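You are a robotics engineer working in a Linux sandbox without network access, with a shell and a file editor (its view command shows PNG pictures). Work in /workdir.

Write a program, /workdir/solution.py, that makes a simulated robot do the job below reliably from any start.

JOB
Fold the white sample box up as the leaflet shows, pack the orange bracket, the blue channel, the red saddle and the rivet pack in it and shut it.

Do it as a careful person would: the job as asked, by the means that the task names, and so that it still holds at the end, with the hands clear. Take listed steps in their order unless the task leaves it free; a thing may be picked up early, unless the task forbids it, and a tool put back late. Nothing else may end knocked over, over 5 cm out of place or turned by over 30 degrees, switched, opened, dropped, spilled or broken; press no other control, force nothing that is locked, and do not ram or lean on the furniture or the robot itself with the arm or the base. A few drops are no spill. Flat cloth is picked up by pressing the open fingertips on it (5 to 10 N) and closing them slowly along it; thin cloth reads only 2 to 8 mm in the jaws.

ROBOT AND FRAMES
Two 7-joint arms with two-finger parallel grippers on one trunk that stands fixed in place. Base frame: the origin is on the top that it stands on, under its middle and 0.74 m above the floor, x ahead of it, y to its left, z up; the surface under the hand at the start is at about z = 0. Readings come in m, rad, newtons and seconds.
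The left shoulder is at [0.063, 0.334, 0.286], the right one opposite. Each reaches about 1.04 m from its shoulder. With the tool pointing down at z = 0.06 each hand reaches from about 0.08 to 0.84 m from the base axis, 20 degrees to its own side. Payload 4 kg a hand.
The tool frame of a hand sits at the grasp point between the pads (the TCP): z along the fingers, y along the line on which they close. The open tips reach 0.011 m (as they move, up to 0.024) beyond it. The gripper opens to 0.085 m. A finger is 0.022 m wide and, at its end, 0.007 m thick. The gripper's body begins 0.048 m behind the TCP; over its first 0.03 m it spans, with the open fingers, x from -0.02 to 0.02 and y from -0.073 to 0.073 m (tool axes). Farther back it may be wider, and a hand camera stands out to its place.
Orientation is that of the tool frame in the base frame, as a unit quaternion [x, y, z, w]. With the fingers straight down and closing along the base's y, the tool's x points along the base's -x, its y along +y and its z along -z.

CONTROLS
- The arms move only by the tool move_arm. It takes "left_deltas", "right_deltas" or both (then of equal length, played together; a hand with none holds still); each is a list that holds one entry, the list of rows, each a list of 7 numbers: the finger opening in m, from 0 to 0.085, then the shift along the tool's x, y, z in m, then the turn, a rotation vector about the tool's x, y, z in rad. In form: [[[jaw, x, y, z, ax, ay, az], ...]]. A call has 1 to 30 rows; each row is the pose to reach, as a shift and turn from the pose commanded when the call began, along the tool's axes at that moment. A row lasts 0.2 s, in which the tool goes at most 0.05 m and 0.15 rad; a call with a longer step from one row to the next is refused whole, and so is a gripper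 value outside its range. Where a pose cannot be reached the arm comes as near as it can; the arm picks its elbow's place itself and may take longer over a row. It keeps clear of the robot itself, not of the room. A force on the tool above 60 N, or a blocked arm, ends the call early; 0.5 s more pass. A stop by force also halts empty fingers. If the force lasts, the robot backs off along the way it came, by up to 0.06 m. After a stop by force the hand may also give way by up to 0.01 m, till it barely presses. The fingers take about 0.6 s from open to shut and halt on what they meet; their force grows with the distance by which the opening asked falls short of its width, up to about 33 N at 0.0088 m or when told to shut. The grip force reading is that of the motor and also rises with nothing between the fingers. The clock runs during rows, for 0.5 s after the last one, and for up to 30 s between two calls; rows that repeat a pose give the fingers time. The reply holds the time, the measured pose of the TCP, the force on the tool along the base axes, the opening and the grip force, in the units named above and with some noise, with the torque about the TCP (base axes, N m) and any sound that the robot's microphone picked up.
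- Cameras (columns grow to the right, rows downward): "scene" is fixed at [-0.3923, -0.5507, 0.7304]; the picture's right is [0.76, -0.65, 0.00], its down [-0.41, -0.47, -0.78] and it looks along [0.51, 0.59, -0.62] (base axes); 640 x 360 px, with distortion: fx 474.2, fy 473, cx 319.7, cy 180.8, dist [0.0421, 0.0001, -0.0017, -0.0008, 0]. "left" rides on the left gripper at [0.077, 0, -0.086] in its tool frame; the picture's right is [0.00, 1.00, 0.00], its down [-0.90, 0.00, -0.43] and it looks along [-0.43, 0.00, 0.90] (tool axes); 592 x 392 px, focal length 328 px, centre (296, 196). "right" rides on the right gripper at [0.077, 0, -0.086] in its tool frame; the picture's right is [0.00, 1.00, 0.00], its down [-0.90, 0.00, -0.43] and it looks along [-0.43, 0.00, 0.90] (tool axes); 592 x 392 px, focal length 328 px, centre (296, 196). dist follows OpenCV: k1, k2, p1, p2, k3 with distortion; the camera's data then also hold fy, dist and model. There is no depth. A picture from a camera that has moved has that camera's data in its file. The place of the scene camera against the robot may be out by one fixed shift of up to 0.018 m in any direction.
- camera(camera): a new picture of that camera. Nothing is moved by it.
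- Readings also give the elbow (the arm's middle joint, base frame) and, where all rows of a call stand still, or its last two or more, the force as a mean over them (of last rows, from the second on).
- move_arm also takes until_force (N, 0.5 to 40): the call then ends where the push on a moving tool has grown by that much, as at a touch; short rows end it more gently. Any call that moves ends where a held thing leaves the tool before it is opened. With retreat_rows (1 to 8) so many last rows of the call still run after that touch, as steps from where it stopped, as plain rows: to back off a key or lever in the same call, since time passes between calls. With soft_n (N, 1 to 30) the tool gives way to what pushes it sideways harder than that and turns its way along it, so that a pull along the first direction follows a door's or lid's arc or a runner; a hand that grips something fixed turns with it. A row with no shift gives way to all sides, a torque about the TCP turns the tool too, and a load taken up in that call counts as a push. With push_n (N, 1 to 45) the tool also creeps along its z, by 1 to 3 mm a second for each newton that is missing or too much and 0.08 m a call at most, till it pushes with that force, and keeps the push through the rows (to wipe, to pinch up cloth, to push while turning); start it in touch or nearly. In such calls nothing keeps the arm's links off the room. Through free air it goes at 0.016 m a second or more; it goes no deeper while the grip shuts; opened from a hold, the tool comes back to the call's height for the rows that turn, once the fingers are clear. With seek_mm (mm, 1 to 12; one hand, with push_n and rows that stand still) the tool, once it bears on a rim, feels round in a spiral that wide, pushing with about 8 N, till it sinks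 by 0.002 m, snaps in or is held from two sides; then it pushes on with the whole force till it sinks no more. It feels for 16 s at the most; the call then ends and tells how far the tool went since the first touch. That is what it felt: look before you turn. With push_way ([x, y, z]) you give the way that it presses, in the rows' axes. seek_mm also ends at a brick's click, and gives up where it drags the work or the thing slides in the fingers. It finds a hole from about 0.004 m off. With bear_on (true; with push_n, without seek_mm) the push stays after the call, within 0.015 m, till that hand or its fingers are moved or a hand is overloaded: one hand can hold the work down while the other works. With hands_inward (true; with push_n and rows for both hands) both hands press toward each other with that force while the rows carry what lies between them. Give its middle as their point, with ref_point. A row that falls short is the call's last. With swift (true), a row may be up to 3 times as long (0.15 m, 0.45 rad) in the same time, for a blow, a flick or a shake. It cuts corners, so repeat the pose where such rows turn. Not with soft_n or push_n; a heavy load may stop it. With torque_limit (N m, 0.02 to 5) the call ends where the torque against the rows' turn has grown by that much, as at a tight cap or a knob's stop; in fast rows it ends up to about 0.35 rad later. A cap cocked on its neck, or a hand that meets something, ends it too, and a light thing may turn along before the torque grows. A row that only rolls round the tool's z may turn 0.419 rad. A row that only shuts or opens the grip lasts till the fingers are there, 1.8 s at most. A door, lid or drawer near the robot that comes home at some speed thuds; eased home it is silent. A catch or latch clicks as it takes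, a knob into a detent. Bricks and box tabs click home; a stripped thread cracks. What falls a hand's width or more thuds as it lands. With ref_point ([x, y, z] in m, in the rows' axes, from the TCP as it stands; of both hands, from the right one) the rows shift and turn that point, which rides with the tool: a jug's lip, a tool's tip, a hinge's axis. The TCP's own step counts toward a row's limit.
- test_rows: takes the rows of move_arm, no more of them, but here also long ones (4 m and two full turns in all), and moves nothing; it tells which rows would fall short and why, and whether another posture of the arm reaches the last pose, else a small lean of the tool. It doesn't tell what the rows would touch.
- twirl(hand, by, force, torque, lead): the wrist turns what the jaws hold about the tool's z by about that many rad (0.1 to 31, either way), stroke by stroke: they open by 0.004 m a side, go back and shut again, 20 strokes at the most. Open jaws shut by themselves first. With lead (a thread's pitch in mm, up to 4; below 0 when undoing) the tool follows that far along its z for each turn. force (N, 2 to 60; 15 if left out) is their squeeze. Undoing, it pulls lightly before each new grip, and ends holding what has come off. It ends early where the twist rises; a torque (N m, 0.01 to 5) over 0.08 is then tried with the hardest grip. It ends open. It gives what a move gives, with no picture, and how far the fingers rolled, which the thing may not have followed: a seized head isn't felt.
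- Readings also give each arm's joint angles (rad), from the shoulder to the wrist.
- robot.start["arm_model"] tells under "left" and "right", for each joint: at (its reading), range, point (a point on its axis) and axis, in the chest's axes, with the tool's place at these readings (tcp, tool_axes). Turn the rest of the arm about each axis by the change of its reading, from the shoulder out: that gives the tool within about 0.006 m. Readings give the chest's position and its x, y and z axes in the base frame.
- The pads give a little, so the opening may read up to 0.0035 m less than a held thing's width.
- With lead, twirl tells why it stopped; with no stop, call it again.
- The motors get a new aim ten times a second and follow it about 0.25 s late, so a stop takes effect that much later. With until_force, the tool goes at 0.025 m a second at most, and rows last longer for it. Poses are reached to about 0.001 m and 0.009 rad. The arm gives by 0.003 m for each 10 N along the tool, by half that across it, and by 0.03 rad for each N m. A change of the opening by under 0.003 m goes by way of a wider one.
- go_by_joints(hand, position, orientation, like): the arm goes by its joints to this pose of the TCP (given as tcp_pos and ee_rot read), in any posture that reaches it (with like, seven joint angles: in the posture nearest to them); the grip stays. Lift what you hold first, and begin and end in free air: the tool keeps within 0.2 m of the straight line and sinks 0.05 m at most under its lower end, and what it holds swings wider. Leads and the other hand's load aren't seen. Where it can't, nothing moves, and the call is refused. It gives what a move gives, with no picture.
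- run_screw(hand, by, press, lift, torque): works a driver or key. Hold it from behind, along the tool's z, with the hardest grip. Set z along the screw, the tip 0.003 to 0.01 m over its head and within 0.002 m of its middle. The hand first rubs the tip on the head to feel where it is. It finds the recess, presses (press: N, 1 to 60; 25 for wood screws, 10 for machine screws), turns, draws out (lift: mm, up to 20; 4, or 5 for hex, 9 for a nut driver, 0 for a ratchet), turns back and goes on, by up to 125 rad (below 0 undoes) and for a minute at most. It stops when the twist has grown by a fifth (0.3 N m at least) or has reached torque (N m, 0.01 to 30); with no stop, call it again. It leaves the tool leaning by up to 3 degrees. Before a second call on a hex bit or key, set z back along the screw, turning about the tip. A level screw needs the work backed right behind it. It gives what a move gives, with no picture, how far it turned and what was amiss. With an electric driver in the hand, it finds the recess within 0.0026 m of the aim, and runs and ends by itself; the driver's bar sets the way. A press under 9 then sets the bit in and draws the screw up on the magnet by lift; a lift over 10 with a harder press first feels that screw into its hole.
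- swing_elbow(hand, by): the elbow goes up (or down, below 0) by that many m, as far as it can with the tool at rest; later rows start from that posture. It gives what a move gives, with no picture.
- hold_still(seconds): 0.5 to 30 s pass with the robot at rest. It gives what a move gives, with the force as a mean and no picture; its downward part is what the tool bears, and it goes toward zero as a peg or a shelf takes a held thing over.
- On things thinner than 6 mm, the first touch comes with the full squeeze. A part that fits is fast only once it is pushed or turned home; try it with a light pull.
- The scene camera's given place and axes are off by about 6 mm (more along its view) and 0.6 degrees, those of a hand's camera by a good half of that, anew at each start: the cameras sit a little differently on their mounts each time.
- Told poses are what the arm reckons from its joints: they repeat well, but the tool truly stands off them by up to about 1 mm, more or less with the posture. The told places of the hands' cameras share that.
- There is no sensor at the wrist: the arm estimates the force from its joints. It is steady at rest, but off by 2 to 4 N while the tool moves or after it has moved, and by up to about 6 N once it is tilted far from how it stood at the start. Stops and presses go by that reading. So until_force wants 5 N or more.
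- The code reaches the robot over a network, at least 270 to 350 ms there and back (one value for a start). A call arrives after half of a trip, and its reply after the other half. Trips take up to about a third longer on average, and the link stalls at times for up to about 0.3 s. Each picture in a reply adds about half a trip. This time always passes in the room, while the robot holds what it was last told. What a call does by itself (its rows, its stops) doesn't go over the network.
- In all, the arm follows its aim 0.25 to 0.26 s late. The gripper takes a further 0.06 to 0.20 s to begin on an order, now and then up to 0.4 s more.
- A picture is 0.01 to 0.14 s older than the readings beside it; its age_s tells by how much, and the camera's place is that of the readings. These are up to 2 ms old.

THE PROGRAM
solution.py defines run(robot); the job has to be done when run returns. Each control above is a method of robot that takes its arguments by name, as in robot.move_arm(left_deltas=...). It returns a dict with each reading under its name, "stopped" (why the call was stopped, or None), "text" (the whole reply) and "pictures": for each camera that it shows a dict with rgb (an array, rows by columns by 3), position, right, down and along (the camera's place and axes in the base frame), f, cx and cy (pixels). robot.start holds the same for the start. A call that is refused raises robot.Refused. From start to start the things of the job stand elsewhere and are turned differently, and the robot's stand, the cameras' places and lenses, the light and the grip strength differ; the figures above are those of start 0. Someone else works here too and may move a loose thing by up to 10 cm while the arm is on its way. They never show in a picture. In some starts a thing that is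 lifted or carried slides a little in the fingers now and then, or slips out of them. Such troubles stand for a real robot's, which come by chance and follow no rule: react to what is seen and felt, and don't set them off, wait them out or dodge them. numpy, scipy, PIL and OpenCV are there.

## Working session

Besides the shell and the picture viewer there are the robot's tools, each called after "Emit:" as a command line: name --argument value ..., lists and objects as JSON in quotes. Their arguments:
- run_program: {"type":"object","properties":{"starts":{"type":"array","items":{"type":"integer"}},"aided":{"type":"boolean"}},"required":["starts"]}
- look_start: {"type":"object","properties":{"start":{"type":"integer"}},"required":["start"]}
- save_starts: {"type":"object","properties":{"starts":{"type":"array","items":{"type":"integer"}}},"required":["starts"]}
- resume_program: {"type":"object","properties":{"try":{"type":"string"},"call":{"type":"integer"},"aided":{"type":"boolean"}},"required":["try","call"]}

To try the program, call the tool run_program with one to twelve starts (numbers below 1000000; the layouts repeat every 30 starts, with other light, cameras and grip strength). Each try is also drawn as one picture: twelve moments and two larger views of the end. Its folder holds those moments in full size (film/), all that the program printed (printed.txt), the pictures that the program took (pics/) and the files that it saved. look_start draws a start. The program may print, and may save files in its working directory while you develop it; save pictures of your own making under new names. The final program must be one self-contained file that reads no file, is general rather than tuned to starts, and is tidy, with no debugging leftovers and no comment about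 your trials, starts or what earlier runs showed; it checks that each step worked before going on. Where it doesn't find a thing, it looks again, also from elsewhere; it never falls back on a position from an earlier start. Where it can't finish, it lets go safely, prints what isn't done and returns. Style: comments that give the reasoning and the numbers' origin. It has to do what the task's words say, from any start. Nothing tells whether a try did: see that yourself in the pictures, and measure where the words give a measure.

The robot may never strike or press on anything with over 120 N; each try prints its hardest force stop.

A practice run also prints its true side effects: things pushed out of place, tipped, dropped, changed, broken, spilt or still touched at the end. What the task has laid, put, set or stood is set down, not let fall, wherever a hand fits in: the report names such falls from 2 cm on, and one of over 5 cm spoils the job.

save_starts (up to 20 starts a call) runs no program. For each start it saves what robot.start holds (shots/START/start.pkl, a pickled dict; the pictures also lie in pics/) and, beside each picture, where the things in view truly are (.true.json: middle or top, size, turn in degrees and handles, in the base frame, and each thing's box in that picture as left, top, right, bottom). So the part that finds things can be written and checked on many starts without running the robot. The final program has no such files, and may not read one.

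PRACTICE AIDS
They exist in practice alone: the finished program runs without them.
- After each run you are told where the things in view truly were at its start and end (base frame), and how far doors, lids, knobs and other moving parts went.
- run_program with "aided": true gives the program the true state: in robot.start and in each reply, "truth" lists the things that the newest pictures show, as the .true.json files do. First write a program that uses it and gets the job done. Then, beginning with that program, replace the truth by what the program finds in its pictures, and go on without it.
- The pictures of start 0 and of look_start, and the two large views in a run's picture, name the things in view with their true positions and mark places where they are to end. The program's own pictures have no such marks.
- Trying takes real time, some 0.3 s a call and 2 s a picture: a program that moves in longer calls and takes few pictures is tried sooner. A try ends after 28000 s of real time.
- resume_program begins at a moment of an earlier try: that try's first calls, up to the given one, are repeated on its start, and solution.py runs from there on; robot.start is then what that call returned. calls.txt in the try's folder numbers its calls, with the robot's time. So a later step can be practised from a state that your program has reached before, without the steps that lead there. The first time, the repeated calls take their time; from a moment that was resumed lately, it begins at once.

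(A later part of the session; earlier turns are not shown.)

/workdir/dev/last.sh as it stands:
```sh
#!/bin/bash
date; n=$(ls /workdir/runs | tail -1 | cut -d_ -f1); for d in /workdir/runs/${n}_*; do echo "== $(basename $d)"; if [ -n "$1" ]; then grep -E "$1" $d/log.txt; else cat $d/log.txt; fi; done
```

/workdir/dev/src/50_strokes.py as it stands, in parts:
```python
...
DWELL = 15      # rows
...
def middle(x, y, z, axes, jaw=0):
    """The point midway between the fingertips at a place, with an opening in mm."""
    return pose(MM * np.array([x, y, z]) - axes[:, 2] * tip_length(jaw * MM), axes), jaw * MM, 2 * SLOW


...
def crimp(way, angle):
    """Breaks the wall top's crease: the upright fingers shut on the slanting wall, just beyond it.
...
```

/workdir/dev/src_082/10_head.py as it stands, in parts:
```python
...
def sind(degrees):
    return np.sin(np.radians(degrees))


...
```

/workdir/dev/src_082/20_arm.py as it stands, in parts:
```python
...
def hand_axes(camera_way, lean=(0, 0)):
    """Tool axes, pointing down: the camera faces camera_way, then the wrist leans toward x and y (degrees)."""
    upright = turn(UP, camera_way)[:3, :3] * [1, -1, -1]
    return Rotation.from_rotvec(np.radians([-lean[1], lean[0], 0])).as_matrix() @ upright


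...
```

```bash
cd /workdir; dev/last.sh | sed 's/  */ /g; s/\.0\([],]\)/\1/g; s/ [LR][SF]=[0-9]*//g' | cut -c1-150 | head -60
```

```text
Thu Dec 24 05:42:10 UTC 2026
== 086_start45
ROLL
 plan l ease 0.59 w1 h22
#389 t1176 box 191,56,-180 s0.89 e-0.1+0.2-0.0 FW=47/46/84/82 LB=93/92/90 RB=84/85/88
 (414) 22 [33. 0. 34.] w0.02 FW=45 WT=38 IW=0 [-0, -1, 1] l e[-0.4,0.2,0.1] F[0,-2,1] r e[-0.2,-1,10] F[0,2,22]
#427 t1234 box 189,57,-180 s0.94 e+0.2+0.3+0.1 WT=18/38 IW=23/0
#430 t1259 riv 371,260,-153 e[-1,1] 3 
 [435 move_arm] stopped in row 13 (left hand): the force on the tool changed by as much as was asked; the commanded pose now lies on the row's line,as
#439 t1278 riv 371,323,25 e[-1,0] 2 
#443 t1284 box 189,57,180 s0.94 e+0.0+0.2+0.0
#451 t1299 box 270,135,180 s0.96 e+0.1+0.1+0.2
#457 t1316 box 270,136,180 s0.98 e+0.3-0.4+0.2
 press r 0.0105 [-1, -5.9, 19.4]
 (468) 8 [-35. 0. 30.] w0.0 FW=79 WT=90 IW=22 [-2, -2, 1] l e[-0.4,0.2,6.6] F[-2,-2,22] r e[-0.2,-1,10.5] F[1,4,19]
 (471) 9 [-33. 0. 19.] w0.0 FW=91 WT=52 IW=84 [-2, -2, 1] l e[0.9,-0,10.2] F[3,-2,34] r e[-0.3,-1.1,10.5] F[1,4,19]
 (474) 10 [-25. 0. 12.] w0.0 FW=88 WT=77 IW=83 [-2, -3, 1] l e[2,-0.3,-1.2] F[2,0,2] r e[-0.4,-1.2,10.5] F[1,3,19]
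 (477) 11 [-18. 0. 9.] w0.0 FW=88 WT=79 IW=88 [-3, -3, 1] l e[4.5,-0.3,-0.8] F[4,0,4] r e[-1.6,-1.5,10.5] F[-1,2,18]
 (480) 12 [-14. 0. 8.] w0.0 FW=88 WT=78 IW=88 [-5, -3, 1] l e[7,-0.7,-0] F[9,0,9] r e[-2.6,-1.9,10.3] F[-2,1,18]
 (485) 2 [-24. 20. -2.] w0.0 FW=88 WT=79 IW=84 [-5, -3, 1] l e[0.2,-0.2,4.7] F[0,0,17] r e[-3.6,-2,10.5] F[-3,0,17]
 plan r ease 0.31 w5 hNone
 (498) 8 [ -4. -60. 15.] w0.0125 FW=90 WT=69 IW=107 [-5, -3, 2] l e[0.3,0.3,4.7] F[1,0,17] r e[-3.7,0.2,0.4] F[-4,-1,-2]
 (504) 3 [-10. 22. 41.] w0.0 FW=90 WT=73 IW=108 [1, -3, 2] l e[-0.1,0.3,2.5] F[0,-2,13] r e[0,0.4,0.4] F[0,0,-1]
 [507 move_arm] heard: click,click
 (507) 0 [-10. 22. 28.] w0.0 FW=90 WT=90 IW=91 [0, -2, 2] l e[-0.1,0.4,13.3] F[4,-6,45] r e[-0.4,0.5,0.2] F[-2,0,0]
#515 t1393 box 271,138,180 s0.90 e-1.0+0.4-0.2 FW=90/89 WT=90/89 IW=90/90/89/89 LB=89/92/90
END
```

```bash
cd /workdir && grep -n "def crimp" -A45 dev/src/50_strokes.py && cat dev/build.sh && wc -l dev/src/*.py
```

```text
76:def crimp(way, angle):
77-    """Breaks the wall top's crease: the upright fingers shut on the slanting wall, just beyond it.
78-
79-    A push on the wall's edge would leave both upper creases straight. And if the inner wall's
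80-    crease broke first, that wall could jam on the ears while the wall top still stands upright.
81-    """
82-    lift = 32 * (sind(angle) - sind(47))
83-    rows = [(47, 80, 46, 0), (47, 30 + lift, 46, 0), (33, 28, 19, 0), (27, 26, 4, 0), (27, 26, 0, 0)]
84-    rows += [(31, 19, 0, -12)] * DWELL + [(28, 28, 0, 0), (31, 31, 10, 0), (33, 34, 20, 0), (33, 85, 30, 0)]
85-    return [middle(x, 0, z, hand_axes(way, (lean, 0)), jaw) for x, z, jaw, lean in rows]
86-
87-
88-# The path (x, z, lean) on which the flat of the fingertips leads the inner wall's edge over the
89-# ears. It runs some 5 mm inside of the edge's free path, so that friction keeps hold of it.
90-ROLL = np.array([(30, 59, 12), (15, 62, 8), (0, 63, 4), (-15, 60, 0), (-25, 52, 0), (-33, 40.5, 0), (-35, 30, 0),
91-                 (-33, 19, -3), (-25, 12, -5), (-18, 9, -7), (-14, 8, -7)])
92-
93-
94-def roll_in(way, aside, angles):
95-    """Rolls the inner wall in from the given angles of the three creases, and stays against it."""
96-    slopes = np.cumsum(angles)
97-    runs = np.transpose([cosd(slopes), sind(slopes)])
98-    (x, z), spot = [[WALL, ROLL_TOP, INNER], [WALL, ROLL_TOP, 15]] @ runs + (0, HALF)
99-    if slopes[2] < 112:
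100-        ahead = ROLL[np.argmax(ROLL[:, 0] < x - 5):]
101-        lean = ahead[0, 2]
102-        path = [(x + 3, z + 20, lean), (x + 3, z + 4, lean), (x, z - 9, lean), *ahead]
103-    elif slopes[2] < 200:      # it has been in before and leans too far for that, so it is led by its back
104-        turns = np.degrees(np.arctan2(spot[1], spot[0])) + np.linspace(0, 88 - angles[0], 6)
105-        radius = np.hypot(*spot) - 3
106-        path = [(*(spot + (14, 25)), 0), (*(spot + (13, 4)), 0),
107-                *((radius * cosd(a) + 11, radius * sind(a), 0) for a in turns), (-25, 45, 0), *ROLL[5:]]
108-    else:
109-        path = [(-50, 50, 0), (-50, 19, 0), *ROLL[-5:]]
110-    return [middle(x, 0, z, hand_axes(way, (lean, aside))) for x, z, lean in path]
111-
112-
113-def tip_up(axes):
114-    """Lifts the tray by its front wall about the back crease, and lets it down to where it stays.
115-
116-    The frame's x runs from that crease to the front wall, whose face is at 119.5; the 4 mm less
117-    make the friction that lifts it.
118-    """
119-    def at(angle, radius=115.5, pace=EASY):
120-        return face(radius * cosd(angle + 6), 0, HALF + radius * sind(angle + 6), axes, pace)
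121-    return ([at(0, 128), at(0, pace=SLOW)] + [at(a) for a in np.linspace(0, 91, 16)] + [at(91)] * DWELL
#!/bin/bash
cd /workdir; cat dev/src/*.py > dev/lib.py
if [ -n "$1" ]; then cat dev/lib.py dev/dbg.py "$@" > solution.py; else cp dev/lib.py solution.py; fi
python3 -m py_compile solution.py
    99 dev/src/10_head.py
   137 dev/src/20_arm.py
   264 dev/src/30_rig.py
   139 dev/src/40_box.py
   230 dev/src/45_sight.py
   113 dev/src/47_parts.py
   163 dev/src/50_strokes.py
   395 dev/src/55_bench.py
   351 dev/src/60_job.py
  1891 total
```

```bash
cd /workdir && python3 - <<'E'
p='dev/src/50_strokes.py'
s=open(p).read()
a=s.index('def crimp(way, angle):'); b=s.index('    return [middle(x, 0, z, hand_axes(way, (lean, 0)), jaw)', a)
s=s[:a]+'''def crimp(way, angle):
    """Breaks both upper creases of the slanting front wall: the upright fingers shut between them.

    A push on the wall's edge would leave both straight. And if the inner wall's crease broke alone,
    that wall would jam on the ears while the wall top still stands upright.
    """
    lift = 32 * (sind(angle) - sind(47))
    rows = [(50, 80, 42, 0), (50, 35 + lift, 42, 0), (39, 33, 19, 0), (32, 30, 4, 0), (32, 30, 0, 0)]
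    rows += [(33, 23, 0, -12)] * DWELL + [(29, 31, 0, 0), (31, 32, 10, 0), (33, 34, 20, 0), (33, 85, 30, 0)]
'''+s[b:]
open(p,'w').write(s)
E
cat dev/src/10_head.py dev/src/20_arm.py dev/src/30_rig.py
```

```text
"""Folds the white sample box as its leaflet shows, packs the four parts and shuts it."""
import collections
import contextlib
import functools
import itertools

import cv2
import numpy as np
from scipy.ndimage import map_coordinates
from scipy.optimize import least_squares, nnls
from scipy.sparse.csgraph import dijkstra
from scipy.spatial.transform import Rotation

HANDS = ("left", "right")
SIDE = {"left": 1, "right": -1}
UP = np.array([0.0, 0.0, 1.0])
MM = 0.001


class Trouble(Exception):
    """A step did not go as planned; the text says what is amiss."""


def until(done, tries, failure):
    """Counts off tries for as long as a piece of work is not done."""
    for count in range(tries):
        if done():
            return
        yield count
    if not done():
        raise Trouble(failure)


# ---------------------------------------------------------------- geometry

def unit(v):
    v = np.asarray(v, float)
    return v / np.linalg.norm(v, axis=-1, keepdims=True)


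def sind(degrees):
    return np.sin(np.radians(degrees))


def cosd(degrees):
    return np.cos(np.radians(degrees))


def wrap(angle, period=360):
    """The angle nearest to zero that is the same but for whole periods."""
    return (angle + period / 2) % period - period / 2


def pose(place=(0, 0, 0), axes=np.eye(3)):
    out = np.eye(4)
    out[:3, :3], out[:3, 3] = axes, place
    return out


def turn(axis, degrees, about=(0, 0, 0)):
    """The rigid motion that turns about a line."""
    axes = Rotation.from_rotvec(unit(axis) * np.radians(degrees)).as_matrix()
    return pose(about - axes @ np.asarray(about, float), axes)


def on_table(x, y, degrees):
    return pose((x, y, 0)) @ turn(UP, degrees)


def heading(frame):
    return np.degrees(np.arctan2(frame[1, 0], frame[0, 0]))


def apply(frame, points):
    return np.asarray(points, float) @ frame[:3, :3].T + frame[:3, 3]


def moved(frame, balls):
    return np.column_stack([apply(frame, balls[:, :3]), balls[:, 3]])


def apart(a, b):
    """How much two frames on the table differ, in m; a turn counts as at 0.1 m from their origin."""
    return np.linalg.norm(a[:2, 3] - b[:2, 3]) + 0.1 * np.linalg.norm(a[:2, 0] - b[:2, 0])


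def raised(frame, height):
    return pose(UP * height) @ frame


def between(a, b, step, step_rad):
    """Evenly spaced poses after a up to b, none farther apart than the given steps."""
    spin = Rotation.from_matrix(a[:3, :3].T @ b[:3, :3]).as_rotvec()
    shift = b[:3, 3] - a[:3, 3]
    n = int(max(np.linalg.norm(shift) / step, np.linalg.norm(spin) / step_rad)) + 1
    return [pose(a[:3, 3] + shift * k / n, a[:3, :3] @ Rotation.from_rotvec(spin * k / n).as_matrix())
            for k in range(1, n + 1)]


# ---------------------------------------------------------------- the robot's body

OPEN = 0.085


def tip_length(jaw):
    """How far the fingertips reach beyond the TCP.

    They ride on parallel links of 57.5 mm, which gives the stated 0.011 m open and 0.024 m shut.
    """
    return np.sqrt(0.0575 ** 2 - (jaw / 2 - 0.0055) ** 2) - 0.033


def beads(a, b, radius, count):
    """A rod as a row of balls (x, y, z, radius)."""
    return np.column_stack([np.linspace(a, b, count), np.full(count, radius)])


# The hand, in the tool frame, and the camera mast between the arms, as
# balls; both are measured from side views.
HAND_BALLS = MM * np.vstack([
    [[0, 0, 8, 16], [0, 0, -20, 22], [0, 45, -55, 24], [0, -45, -55, 24], [0, 0, -70, 26],
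     [82, 0, -97, 22], [-40, 0, -100, 22], [55, 22, -152, 30], [55, -22, -152, 30]],
    beads((0, 0, -125), (0, 0, -265), 39, 5)])
MAST_BALLS = MM * np.vstack([
    [[5, 0, 30, 50], [52, 14, 108, 24], [52, -14, 108, 24]],
    beads((5, 0, 118), (-140, 0, 720), 22, 16), [[-120, 0, 840, 80]]])


def gap(a, b):
    """The least distance between two sets of balls; leading axes are broadcast."""
    a, b = a.astype(np.float32), b.astype(np.float32)
    square = ((a[..., :3] ** 2).sum(-1)[..., None] + (b[..., :3] ** 2).sum(-1)[..., None, :]
              - 2 * a[..., :3] @ np.swapaxes(b[..., :3], -1, -2))
    return (np.sqrt(np.abs(square)) - a[..., 3, None] - b[..., None, :, 3]).min((-1, -2), initial=1)


def finger_corners(jaw=0.0):
    """The corners of both fingers' ends in the tool frame: the pads and their thicker backing."""
    return np.array([[x, side * (jaw / 2 + y), tip_length(jaw) - back] for x in (-0.011, 0.011) for side in (-1, 1)
                     for y, back in ((0.0065, 0), (0.012, 0.006))])


def finger_balls(jaw):
    """The fingers and their links more finely than in HAND_BALLS, for work between things."""
    rows = ((0.005, 0.005, 0.006), (0.005, 0.007, 0.022), (0.012, 0.012, 0.044), (0.012, 0.024, 0.048))
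    return np.array([[x * i, (jaw / 2 + y) * j, tip_length(jaw) - back, 0.007]
                     for x, y, back in rows for i in (-1, 1) for j in (-1, 1)])


def hand_axes(camera_way, lean=(0, 0)):
    """Tool axes, pointing down: the camera faces camera_way, then the wrist leans toward x and y (degrees)."""
    upright = turn(UP, camera_way)[:3, :3] * [1, -1, -1]
    return Rotation.from_rotvec(np.radians([-lean[1], lean[0], 0])).as_matrix() @ upright


def tip_at(place, axes, jaw=0.0):
    """The tool pose with the fingertips' middle over a place and their lowest corner at its height."""
    offset = axes[:, 2] * tip_length(jaw)
    offset[2] = (finger_corners(jaw) @ axes[2]).min()
    return pose(place - offset, axes)


def hover(tool, height):
    """The tool drawn back along its fingers until their tips are at a height."""
    return tool @ pose(UP * max(0, height + 0.03 - tool[2, 3]) / tool[2, 2])


def viewpoint(target, axes, distance):
    """The tool pose whose camera has a target in the middle of what it sees above the gripper."""
    return pose(target - axes @ ([0.077, 0, -0.086] + distance * np.array([-sind(14), 0, cosd(14)])), axes)


class Arm:
    """One arm as shoulder, elbow and wrist. The links' side offsets of about 0.01 m are left out."""

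    SWIVELS = np.array([-40, -20, 0, 20, 40])      # degrees of elbow swing from straight up
    MOUNT = np.array([-1, -1, 1])                  # the hand sits on the last joint by half a turn

    def __init__(self, model, chest):
        points = np.array(model["point"]) + chest
        self.low, self.high = np.array(model["range"]).T
        self.low[[1, 5]] = 0       # a straight shoulder or wrist is singular, so count it as an end
        self.shoulder = np.array([*points[0, :2], points[1, 2]])
        self.upper = np.linalg.norm(points[3] - points[1])
        self.fore = np.linalg.norm(points[5] - points[3])
        self.hand = np.linalg.norm(np.array(model["tcp"]) + chest - points[5])
        # The joints are z-y-z-y-z-y-z; the rolling ones count the other way on the right arm.
        side = -np.sign(model["axis"][0][2])
        self.signs = np.array([-side, 1, side, 1, side, 1, side])
        self.foot = beads((*self.shoulder[:2], 0.04), self.shoulder, 0.052, 6)

    def postures(self, tools):
        """Joint angles for each swivel (first axis) and pose (second axis)."""
        swivels = np.radians(np.repeat(self.SWIVELS, len(tools)))[:, None]
        tools = np.tile(tools, (len(self.SWIVELS), 1, 1))
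        line = tools[:, :3, 3] - self.hand * tools[:, :3, 2] - self.shoulder
        bend = ((line ** 2).sum(1) - self.upper ** 2 - self.fore ** 2) / (2 * self.upper * self.fore)
        bend, line = np.arccos(np.clip(bend, -1, 1))[:, None], unit(line)
        hinge = Rotation.from_rotvec(line * swivels).apply(unit(np.cross(UP, line)))
        rise = np.arctan2(self.fore * np.sin(bend), self.upper + self.fore * np.cos(bend))
        upper = Rotation.from_rotvec(-hinge * rise).apply(line)
        shoulder = Rotation.from_matrix(np.stack([np.cross(hinge, upper), hinge, upper], 2))
        wrist = (shoulder * Rotation.from_euler("Y", bend)).inv() * Rotation.from_matrix(tools[:, :3, :3] * self.MOUNT)
        q = np.hstack([shoulder.as_euler("ZYZ"), bend, wrist.as_euler("ZYZ")]) * self.signs
        return q.reshape(len(self.SWIVELS), -1, 7)

    def leeway(self, q):
        """How far the joint nearest to one of its ends is from it, in rad.

        The elbow counts fourfold: its angle is fixed by the pose, so it does not wander.
        """
        return (np.minimum(q - self.low, self.high - q) * [1, 2, 1, 4, 1, 1, 1]).min(-1)

    def chain(self, q):
        """The elbows, the wrists and the tool axes of a list of postures."""
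        angles = np.reshape(q, (-1, 7)) * self.signs
        upper = Rotation.from_euler("ZYZ", angles[:, :3])
        fore = upper * Rotation.from_euler("Y", angles[:, 3:4])
        axes = (fore * Rotation.from_euler("ZYZ", angles[:, 4:])).as_matrix() * self.MOUNT
        elbow = self.shoulder + upper.apply(UP * self.upper)
        return elbow, elbow + fore.apply(UP * self.fore), axes

    def tool(self, q):
        _, (wrist,), (axes,) = self.chain(q)
        return pose(wrist + self.hand * axes[:, 2], axes)

    def balls(self, q):
        """The hand and the links as balls, for any array of postures."""
        elbow, wrist, axes = self.chain(q)
        hand = wrist[:, None] + (HAND_BALLS[:, :3] + UP * self.hand) @ axes.transpose(0, 2, 1)
        links = np.vstack([np.linspace(wrist, elbow, 6), np.linspace(elbow, self.shoulder, 7)[1:]])
        places = np.concatenate([hand, links.transpose(1, 0, 2)], 1)
        radii = np.broadcast_to(np.r_[HAND_BALLS[:, 3], np.full(12, 0.052)], places.shape[:2])
        return np.dstack([places, radii]).reshape(*np.shape(q)[:-1], -1, 4)


# ---------------------------------------------------------------- moving the hands

EASY, SLOW = 0.012, 0.003      # m per row of 0.2 s
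LOW = 0.05                     # m; the parts and the tray's walls stay below this
AMPLE = 0.03                   # m of room round an arm that needs no more thought

Plan = collections.namedtuple("Plan", "score ease hand work help goals")


def other(hand):
    return HANDS[1 - HANDS.index(hand)]


class Rig:
    """Moves the hands through poses given in the base frame."""

    def __init__(self, robot):
        self.robot = robot
        self.now = robot.start
        chest = np.array(robot.start["chest position"])
        self.arms = {h: Arm(robot.start["arm_model"][h], chest) for h in HANDS}
        self.aim = {h: self.tool(h) for h in HANDS}
        self.jaw = {h: float(np.clip(self.width(h), 0, OPEN)) for h in HANDS}
        self.room = np.array([[0.0, 0.0, -9.0, 0.0]])      # balls for what stands on the table
        self.walls = np.array([[-0.25, -0.9], [0.65, 0.9]])    # their x and y; in x as near as they ever are
        self.mounts = {h: np.zeros(6) for h in HANDS}      # how each camera sits off its told pose
        self.clicks = 0                                    # heard so far
        self.began, self.failed = [], []                   # (hand, pose) at the start of this work, and of failed work
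        # Out of the way: before its own shoulder, or so high that the other arm passes under it.
        self.rests = {h: [self.goal(h, (0.36, 0.2, 0.28), hand_axes(0)), self.goal(h, (0.4, 0.36, 0.24), hand_axes(0)),
                          self.goal(h, (0.47, 0.42, 0.45), hand_axes(0, (-8, 0)))] for h in HANDS}

    def tool(self, hand):
        return pose(self.now[hand + "_tcp_pos"], Rotation.from_quat(self.now[hand + "_ee_rot"]).as_matrix())

    def joints(self, hand):
        return np.array(self.now[hand + "_joint angles"])

    def force(self, hand):
        return np.array(self.now[hand + "_ft_force"])

    def width(self, hand):
        return self.now[hand + "_width"]

    @contextlib.contextmanager
    def attempt(self):
        """Cuts a stretch of work short at a trouble; the check that follows it decides how to go on."""
        try:
            yield
        except Trouble as why:
            print("Broke off a try:", why)
            self.failed += self.began

    def play(self, paths, **options):
        """Runs rows of (pose, jaw), a list for each moving hand; tells whether a touch ended them."""
        count = max(len(path) for path in paths.values())
        paths = {h: path + path[-1:] * (count - len(path)) for h, path in paths.items()}
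        first = 0
        while first < count:
            rows = {h: self.rows(h, path[first:first + 30]) for h, path in paths.items()}
            n = min(len(r) for r in rows.values())
            self.now = self.robot.move_arm(**{h + "_deltas": [r[:n]] for h, r in rows.items()}, **options)
            self.clicks += self.now["text"].count("click")
            first += n
            for h, path in paths.items():
                self.aim[h], self.jaw[h] = path[first - 1]
            short = "out of reach" in self.now["text"]
            if short or self.now["stopped"]:
                # The robot then counts its next rows from where the hand has got to.
                for h in paths:
                    self.aim[h] = self.tool(h)
                if short or "until_force" not in options:
                    raise Trouble(self.now["stopped"] or "a pose is out of reach")
                return True
        return False

    def rows(self, hand, path):
        """The first part of a path as rows, as far as a rotation vector tells its turn clearly."""
        rows = []
        for tool, jaw in path:
            step = np.linalg.inv(self.aim[hand]) @ tool
            spin = Rotation.from_matrix(step[:3, :3]).as_rotvec()
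            if np.linalg.norm(spin) > 2.9:
                break
            rows.append([float(jaw), *step[:3, 3].tolist(), *spin.tolist()])
        return rows

    def path(self, hand, stroke):
        """Rows through a stroke: a list of (pose, jaw, m per row)."""
        rows, last, last_jaw = [], self.aim[hand], self.jaw[hand]
        for tool, jaw, pace in stroke:
            leg = between(last, tool, pace, min(0.14, pace * 15))
            rows += zip(leg, np.linspace(last_jaw, jaw, len(leg) + 1)[1:])
            last, last_jaw = tool, jaw
        return rows

    def move(self, hand, stroke, **options):
        return self.play({hand: self.path(hand, stroke)}, **options)

    def grip(self, hand, jaw):
        self.play({hand: [(self.aim[hand], jaw)] * 3})

    def leave(self, hands, height):
        """Lets go and draws hands back along their fingers, one after the other."""
        for hand in hands:
            if abs(self.width(hand) - self.jaw[hand]) > 0.001:      # something keeps the fingers from their place
                self.grip(hand, min(max(self.width(hand), self.jaw[hand]) + 0.016, OPEN))
            self.move(hand, [(hover(self.aim[hand], height), self.jaw[hand], 2 * EASY)])

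    def press(self, hand, touch, give):
        """Presses the shut fingertips straight down until the arm gives way by so much: 0.3 to 0.4 mm a newton.

        Beyond 12 mm the robot takes a hand for blocked as soon as the other one comes near.
        """
        self.move(hand, [(hover(touch, touch[2, 3] - 0.022), 0, 2 * EASY), (raised(touch, -give), 0, SLOW)])
        self.move(hand, [(pose(self.tool(hand)[:3, 3] - give * UP, touch[:3, :3]), 0, SLOW)])

    def clearance(self, hand, balls):
        """The room between an arm and the mast, the arms' feet, what stands around and the walls."""
        # The robot itself keeps 5 mm off the other arm's foot and 18 mm off its shoulder.
        foot = self.arms[other(hand)].foot + np.outer((5, 5, 5, 7, 12, 18), (0, 0, 0, MM))
        fixed = np.vstack([MAST_BALLS, foot, self.room])
        walls = np.minimum(balls[..., :2] - self.walls[0], self.walls[1] - balls[..., :2]) - balls[..., 3:]
        own_foot = gap(balls[..., :len(HAND_BALLS), :], self.arms[hand].foot)
        return np.min([gap(balls, fixed), own_foot, walls.min((-1, -2))], 0)

    def here(self, hand):
        return self.aim[hand], self.joints(hand)

    def at_work(self, hand):
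        return self.aim[hand][2, 3] < LOW

    def rate(self, hand, runs):
        """Rates equally long runs of poses: for each its ease, its postures and the arm's balls in them.

        Ease is 0 at the very limit and 1 with 0.4 rad to the joints' ends and 30 mm of room. It is
        halved for a run that has failed, so that another one gets its turn.
        """
        arm, runs = self.arms[hand], np.asarray(runs)
        q = arm.postures(runs.reshape(-1, 4, 4)).reshape(-1, *runs.shape[:2], 7)
        ease = np.minimum(arm.leeway(q).min(2) / 0.4, 1)
        ease[np.abs(np.diff(q, axis=2)).max((2, 3), initial=0) > 3] = -1      # a joint would pass its end
        best = (ease - np.abs(arm.SWIVELS)[:, None] / 500).argmax(0), np.arange(len(runs))
        ease, balls = ease[best], arm.balls(q[best])
        for k in np.flatnonzero(ease > 0):
            ease[k] = min(ease[k], self.clearance(hand, balls[k]).min() / AMPLE)
        for failed_hand, tool in self.failed:
            ease[(np.abs(runs[:, 0] - tool).max((1, 2)) < 0.09) & (failed_hand == hand)] *= 0.5
        return ease, q[best], balls

    def goal(self, hand, place, axes):
        """A pose and its posture; the place is given for the left hand and mirrored for the right."""
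        tool = tip_at(np.multiply(place, [1, SIDE[hand], 1]), axes)
        return tool, self.rate(hand, [[tool]])[1][0, 0]

    def plan_one(self, runs, liking=0.0, hands=HANDS):
        """The best run and hand for it; the other hand makes room if it has to."""
        plans = []
        for hand in hands:
            ease, q, balls = self.rate(hand, runs)
            idle = other(hand)
            for cost, stop in enumerate([self.here(idle)] + ([] if self.at_work(idle) else self.rests[idle])):
                room = gap(balls, self.arms[idle].balls(stop[1])).min(1)
                both = np.minimum(ease, room / AMPLE - 0.3)
                score = both + np.where(both > 0, liking, -9) - 0.03 * cost
                k = score.argmax()
                plans.append(Plan(score[k], both[k], hand, k, None, {hand: (runs[k][0], q[k, 0]), idle: stop}))
        return max(plans, key=lambda plan: plan.score)

    def plan_two(self, works, helps, liking):
        """The best pair of runs, one for each hand; liking has a row for each work and a column for each help.

        The helping hand leaves its first pose first and comes to its last pose last.
        """
        plans, steps = [], np.arange(len(works[0]))
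        for hand in HANDS:
            (ease, q, balls), (ease2, q2, balls2) = self.rate(hand, works), self.rate(other(hand), helps)
            rows, columns = (np.argsort(-e - np.where(e > 0, liking.max(axis), -9), kind="stable")[:120]
                             for e, axis in ((ease, 1), (ease2, 0)))
            balls2 = balls2[columns][:, [0, 1, *steps[1:-1], -2, -1]]
            for i in rows:
                room = gap(balls[i, [0, *steps, -1]], balls2).min(1)
                both = np.minimum(np.minimum(ease[i], ease2[columns]), room / AMPLE)
                uncrossed = (works[i][1, 1, 3] - helps[columns, 1, 1, 3]) * self.arms[hand].shoulder[1]
                score = both + np.where(both > 0, liking[i, columns] + np.minimum(6 * uncrossed, 0), -9)
                j = columns[score.argmax()]
                goals = {hand: (works[i][0], q[i, 0]), other(hand): (helps[j][0], q2[j, 0])}
                plans.append(Plan(score.max(), both[score.argmax()], hand, i, j, goals))
        return max(plans, key=lambda plan: plan.score)

    def way_costs(self, hand, stops, card):
        """What it costs a hand to go from each of its stops to each, for each stop of the other hand.

        A move costs more the farther the joints turn, and much more with less than 25 mm of room.
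        """
        q, beside = (np.array([posture for _, posture in stops[h]]) for h in (hand, other(hand)))
        still, costs = self.arms[other(hand)].balls(beside)[:, None], np.zeros((len(q), len(q), len(beside)))
        for i, j in itertools.combinations(range(len(q)), 2):
            balls = self.arms[hand].balls(np.linspace(q[i], q[j], 24))
            room = min(self.clearance(hand, balls).min(), gap(balls, card).min(),
                       (balls[..., 2] - balls[..., 3]).min() - LOW, 0.025)
            room = np.minimum(room, gap(balls, still).min(1))
            costs[i, j] = costs[j, i] = 1 + np.abs(q[i] - q[j]).max() + ((0.025 - room) / 0.005) ** 2
        return costs

    def detours(self, hand, ends):
        """Stops above the ends of a way and out to the hand's own side of them, in much the same postures."""
        arm = self.arms[hand]
        for (tool, like), shift in itertools.product(ends, ((0, 0, 0.18), (0.05, 0.2 * SIDE[hand], 0.12))):
            tool = pose(shift) @ tool
            q = arm.postures(tool[None])[:, 0]
            q = q[arm.leeway(q) > 0.1]
            if len(q):
                yield tool, q[np.abs(q - like).max(1).argmin()]

    def cheapest_way(self, stops, hands, card):
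        """The cost and the moves (hand, pose, posture) that take these hands from their first stop to their second."""
        left, right = (self.way_costs(hand, stops, card) for hand in HANDS)
        n, m = len(left), len(right)
        graph = np.einsum("ijk,kl->ikjl", left, np.eye(m)) + np.einsum("kli,ij->ikjl", right, np.eye(n))
        at, end, moves = 0, m * ("left" in hands) + ("right" in hands), []
        costs, onward = dijkstra(graph.reshape(n * m, n * m), indices=end, return_predecessors=True)
        while at != end:
            moves += [(hand, *stops[hand][new])
                      for hand, old, new in zip(HANDS, divmod(at, m), divmod(onward[at], m)) if new != old]
            at = onward[at]
        return costs[0], moves

    def travel(self, goals, card):
        """Takes empty hands, shut, to their (pose, posture), clear of each other and of the card's balls."""
        if any(self.jaw.values()):
            self.play({h: [(self.aim[h], 0)] * 2 for h in HANDS})
        goals = {hand: goal for hand, goal in goals.items() if not np.array_equal(goal[0], self.aim[hand])}
        self.began, stops = [(hand, tool) for hand, (tool, _) in goals.items()], {}
        for hand in HANDS:
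            ends = [self.here(hand), goals.get(hand, self.here(hand))]
            stops[hand] = ends if self.at_work(hand) else [*ends, *self.rests[hand], *self.detours(hand, ends)]
        for move in self.cheapest_way(stops, goals, card)[1]:
            self.jump(*move)

    def jump(self, hand, tool, like, splits=2):
        """Goes by the joints to a pose in free air; that also makes the aim exactly known."""
        try:
            self.now = self.robot.go_by_joints(hand=hand, position=tool[:3, 3].tolist(), like=like.tolist(),
                                               orientation=Rotation.from_matrix(tool[:3, :3]).as_quat().tolist())
        except self.robot.Refused as why:
            if not splits:
                raise Trouble(f"the {hand} arm finds no way: {why}") from None
            # A long way bulges more than the robot allows; its halves bulge a quarter as much.
            midway = (self.joints(hand) + like) / 2
            self.jump(hand, self.arms[hand].tool(midway), midway, splits - 1)
            self.jump(hand, tool, like, splits - 1)
        self.aim[hand] = self.tool(hand) if self.now["stopped"] else tool
        if self.now["stopped"]:
            raise Trouble(self.now["stopped"])

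    def look(self, hand):
        """A picture from a hand's camera."""
        body = [MAST_BALLS, self.arms[hand].balls(self.joints(hand))[len(HAND_BALLS):],
                self.arms[other(hand)].balls(self.joints(other(hand)))] + [arm.foot for arm in self.arms.values()]
        picture = self.robot.camera(camera=hand)["pictures"][hand]
        return View(hand, picture, self.mounts, self.tool(hand), self.width(hand), np.vstack(body))
```

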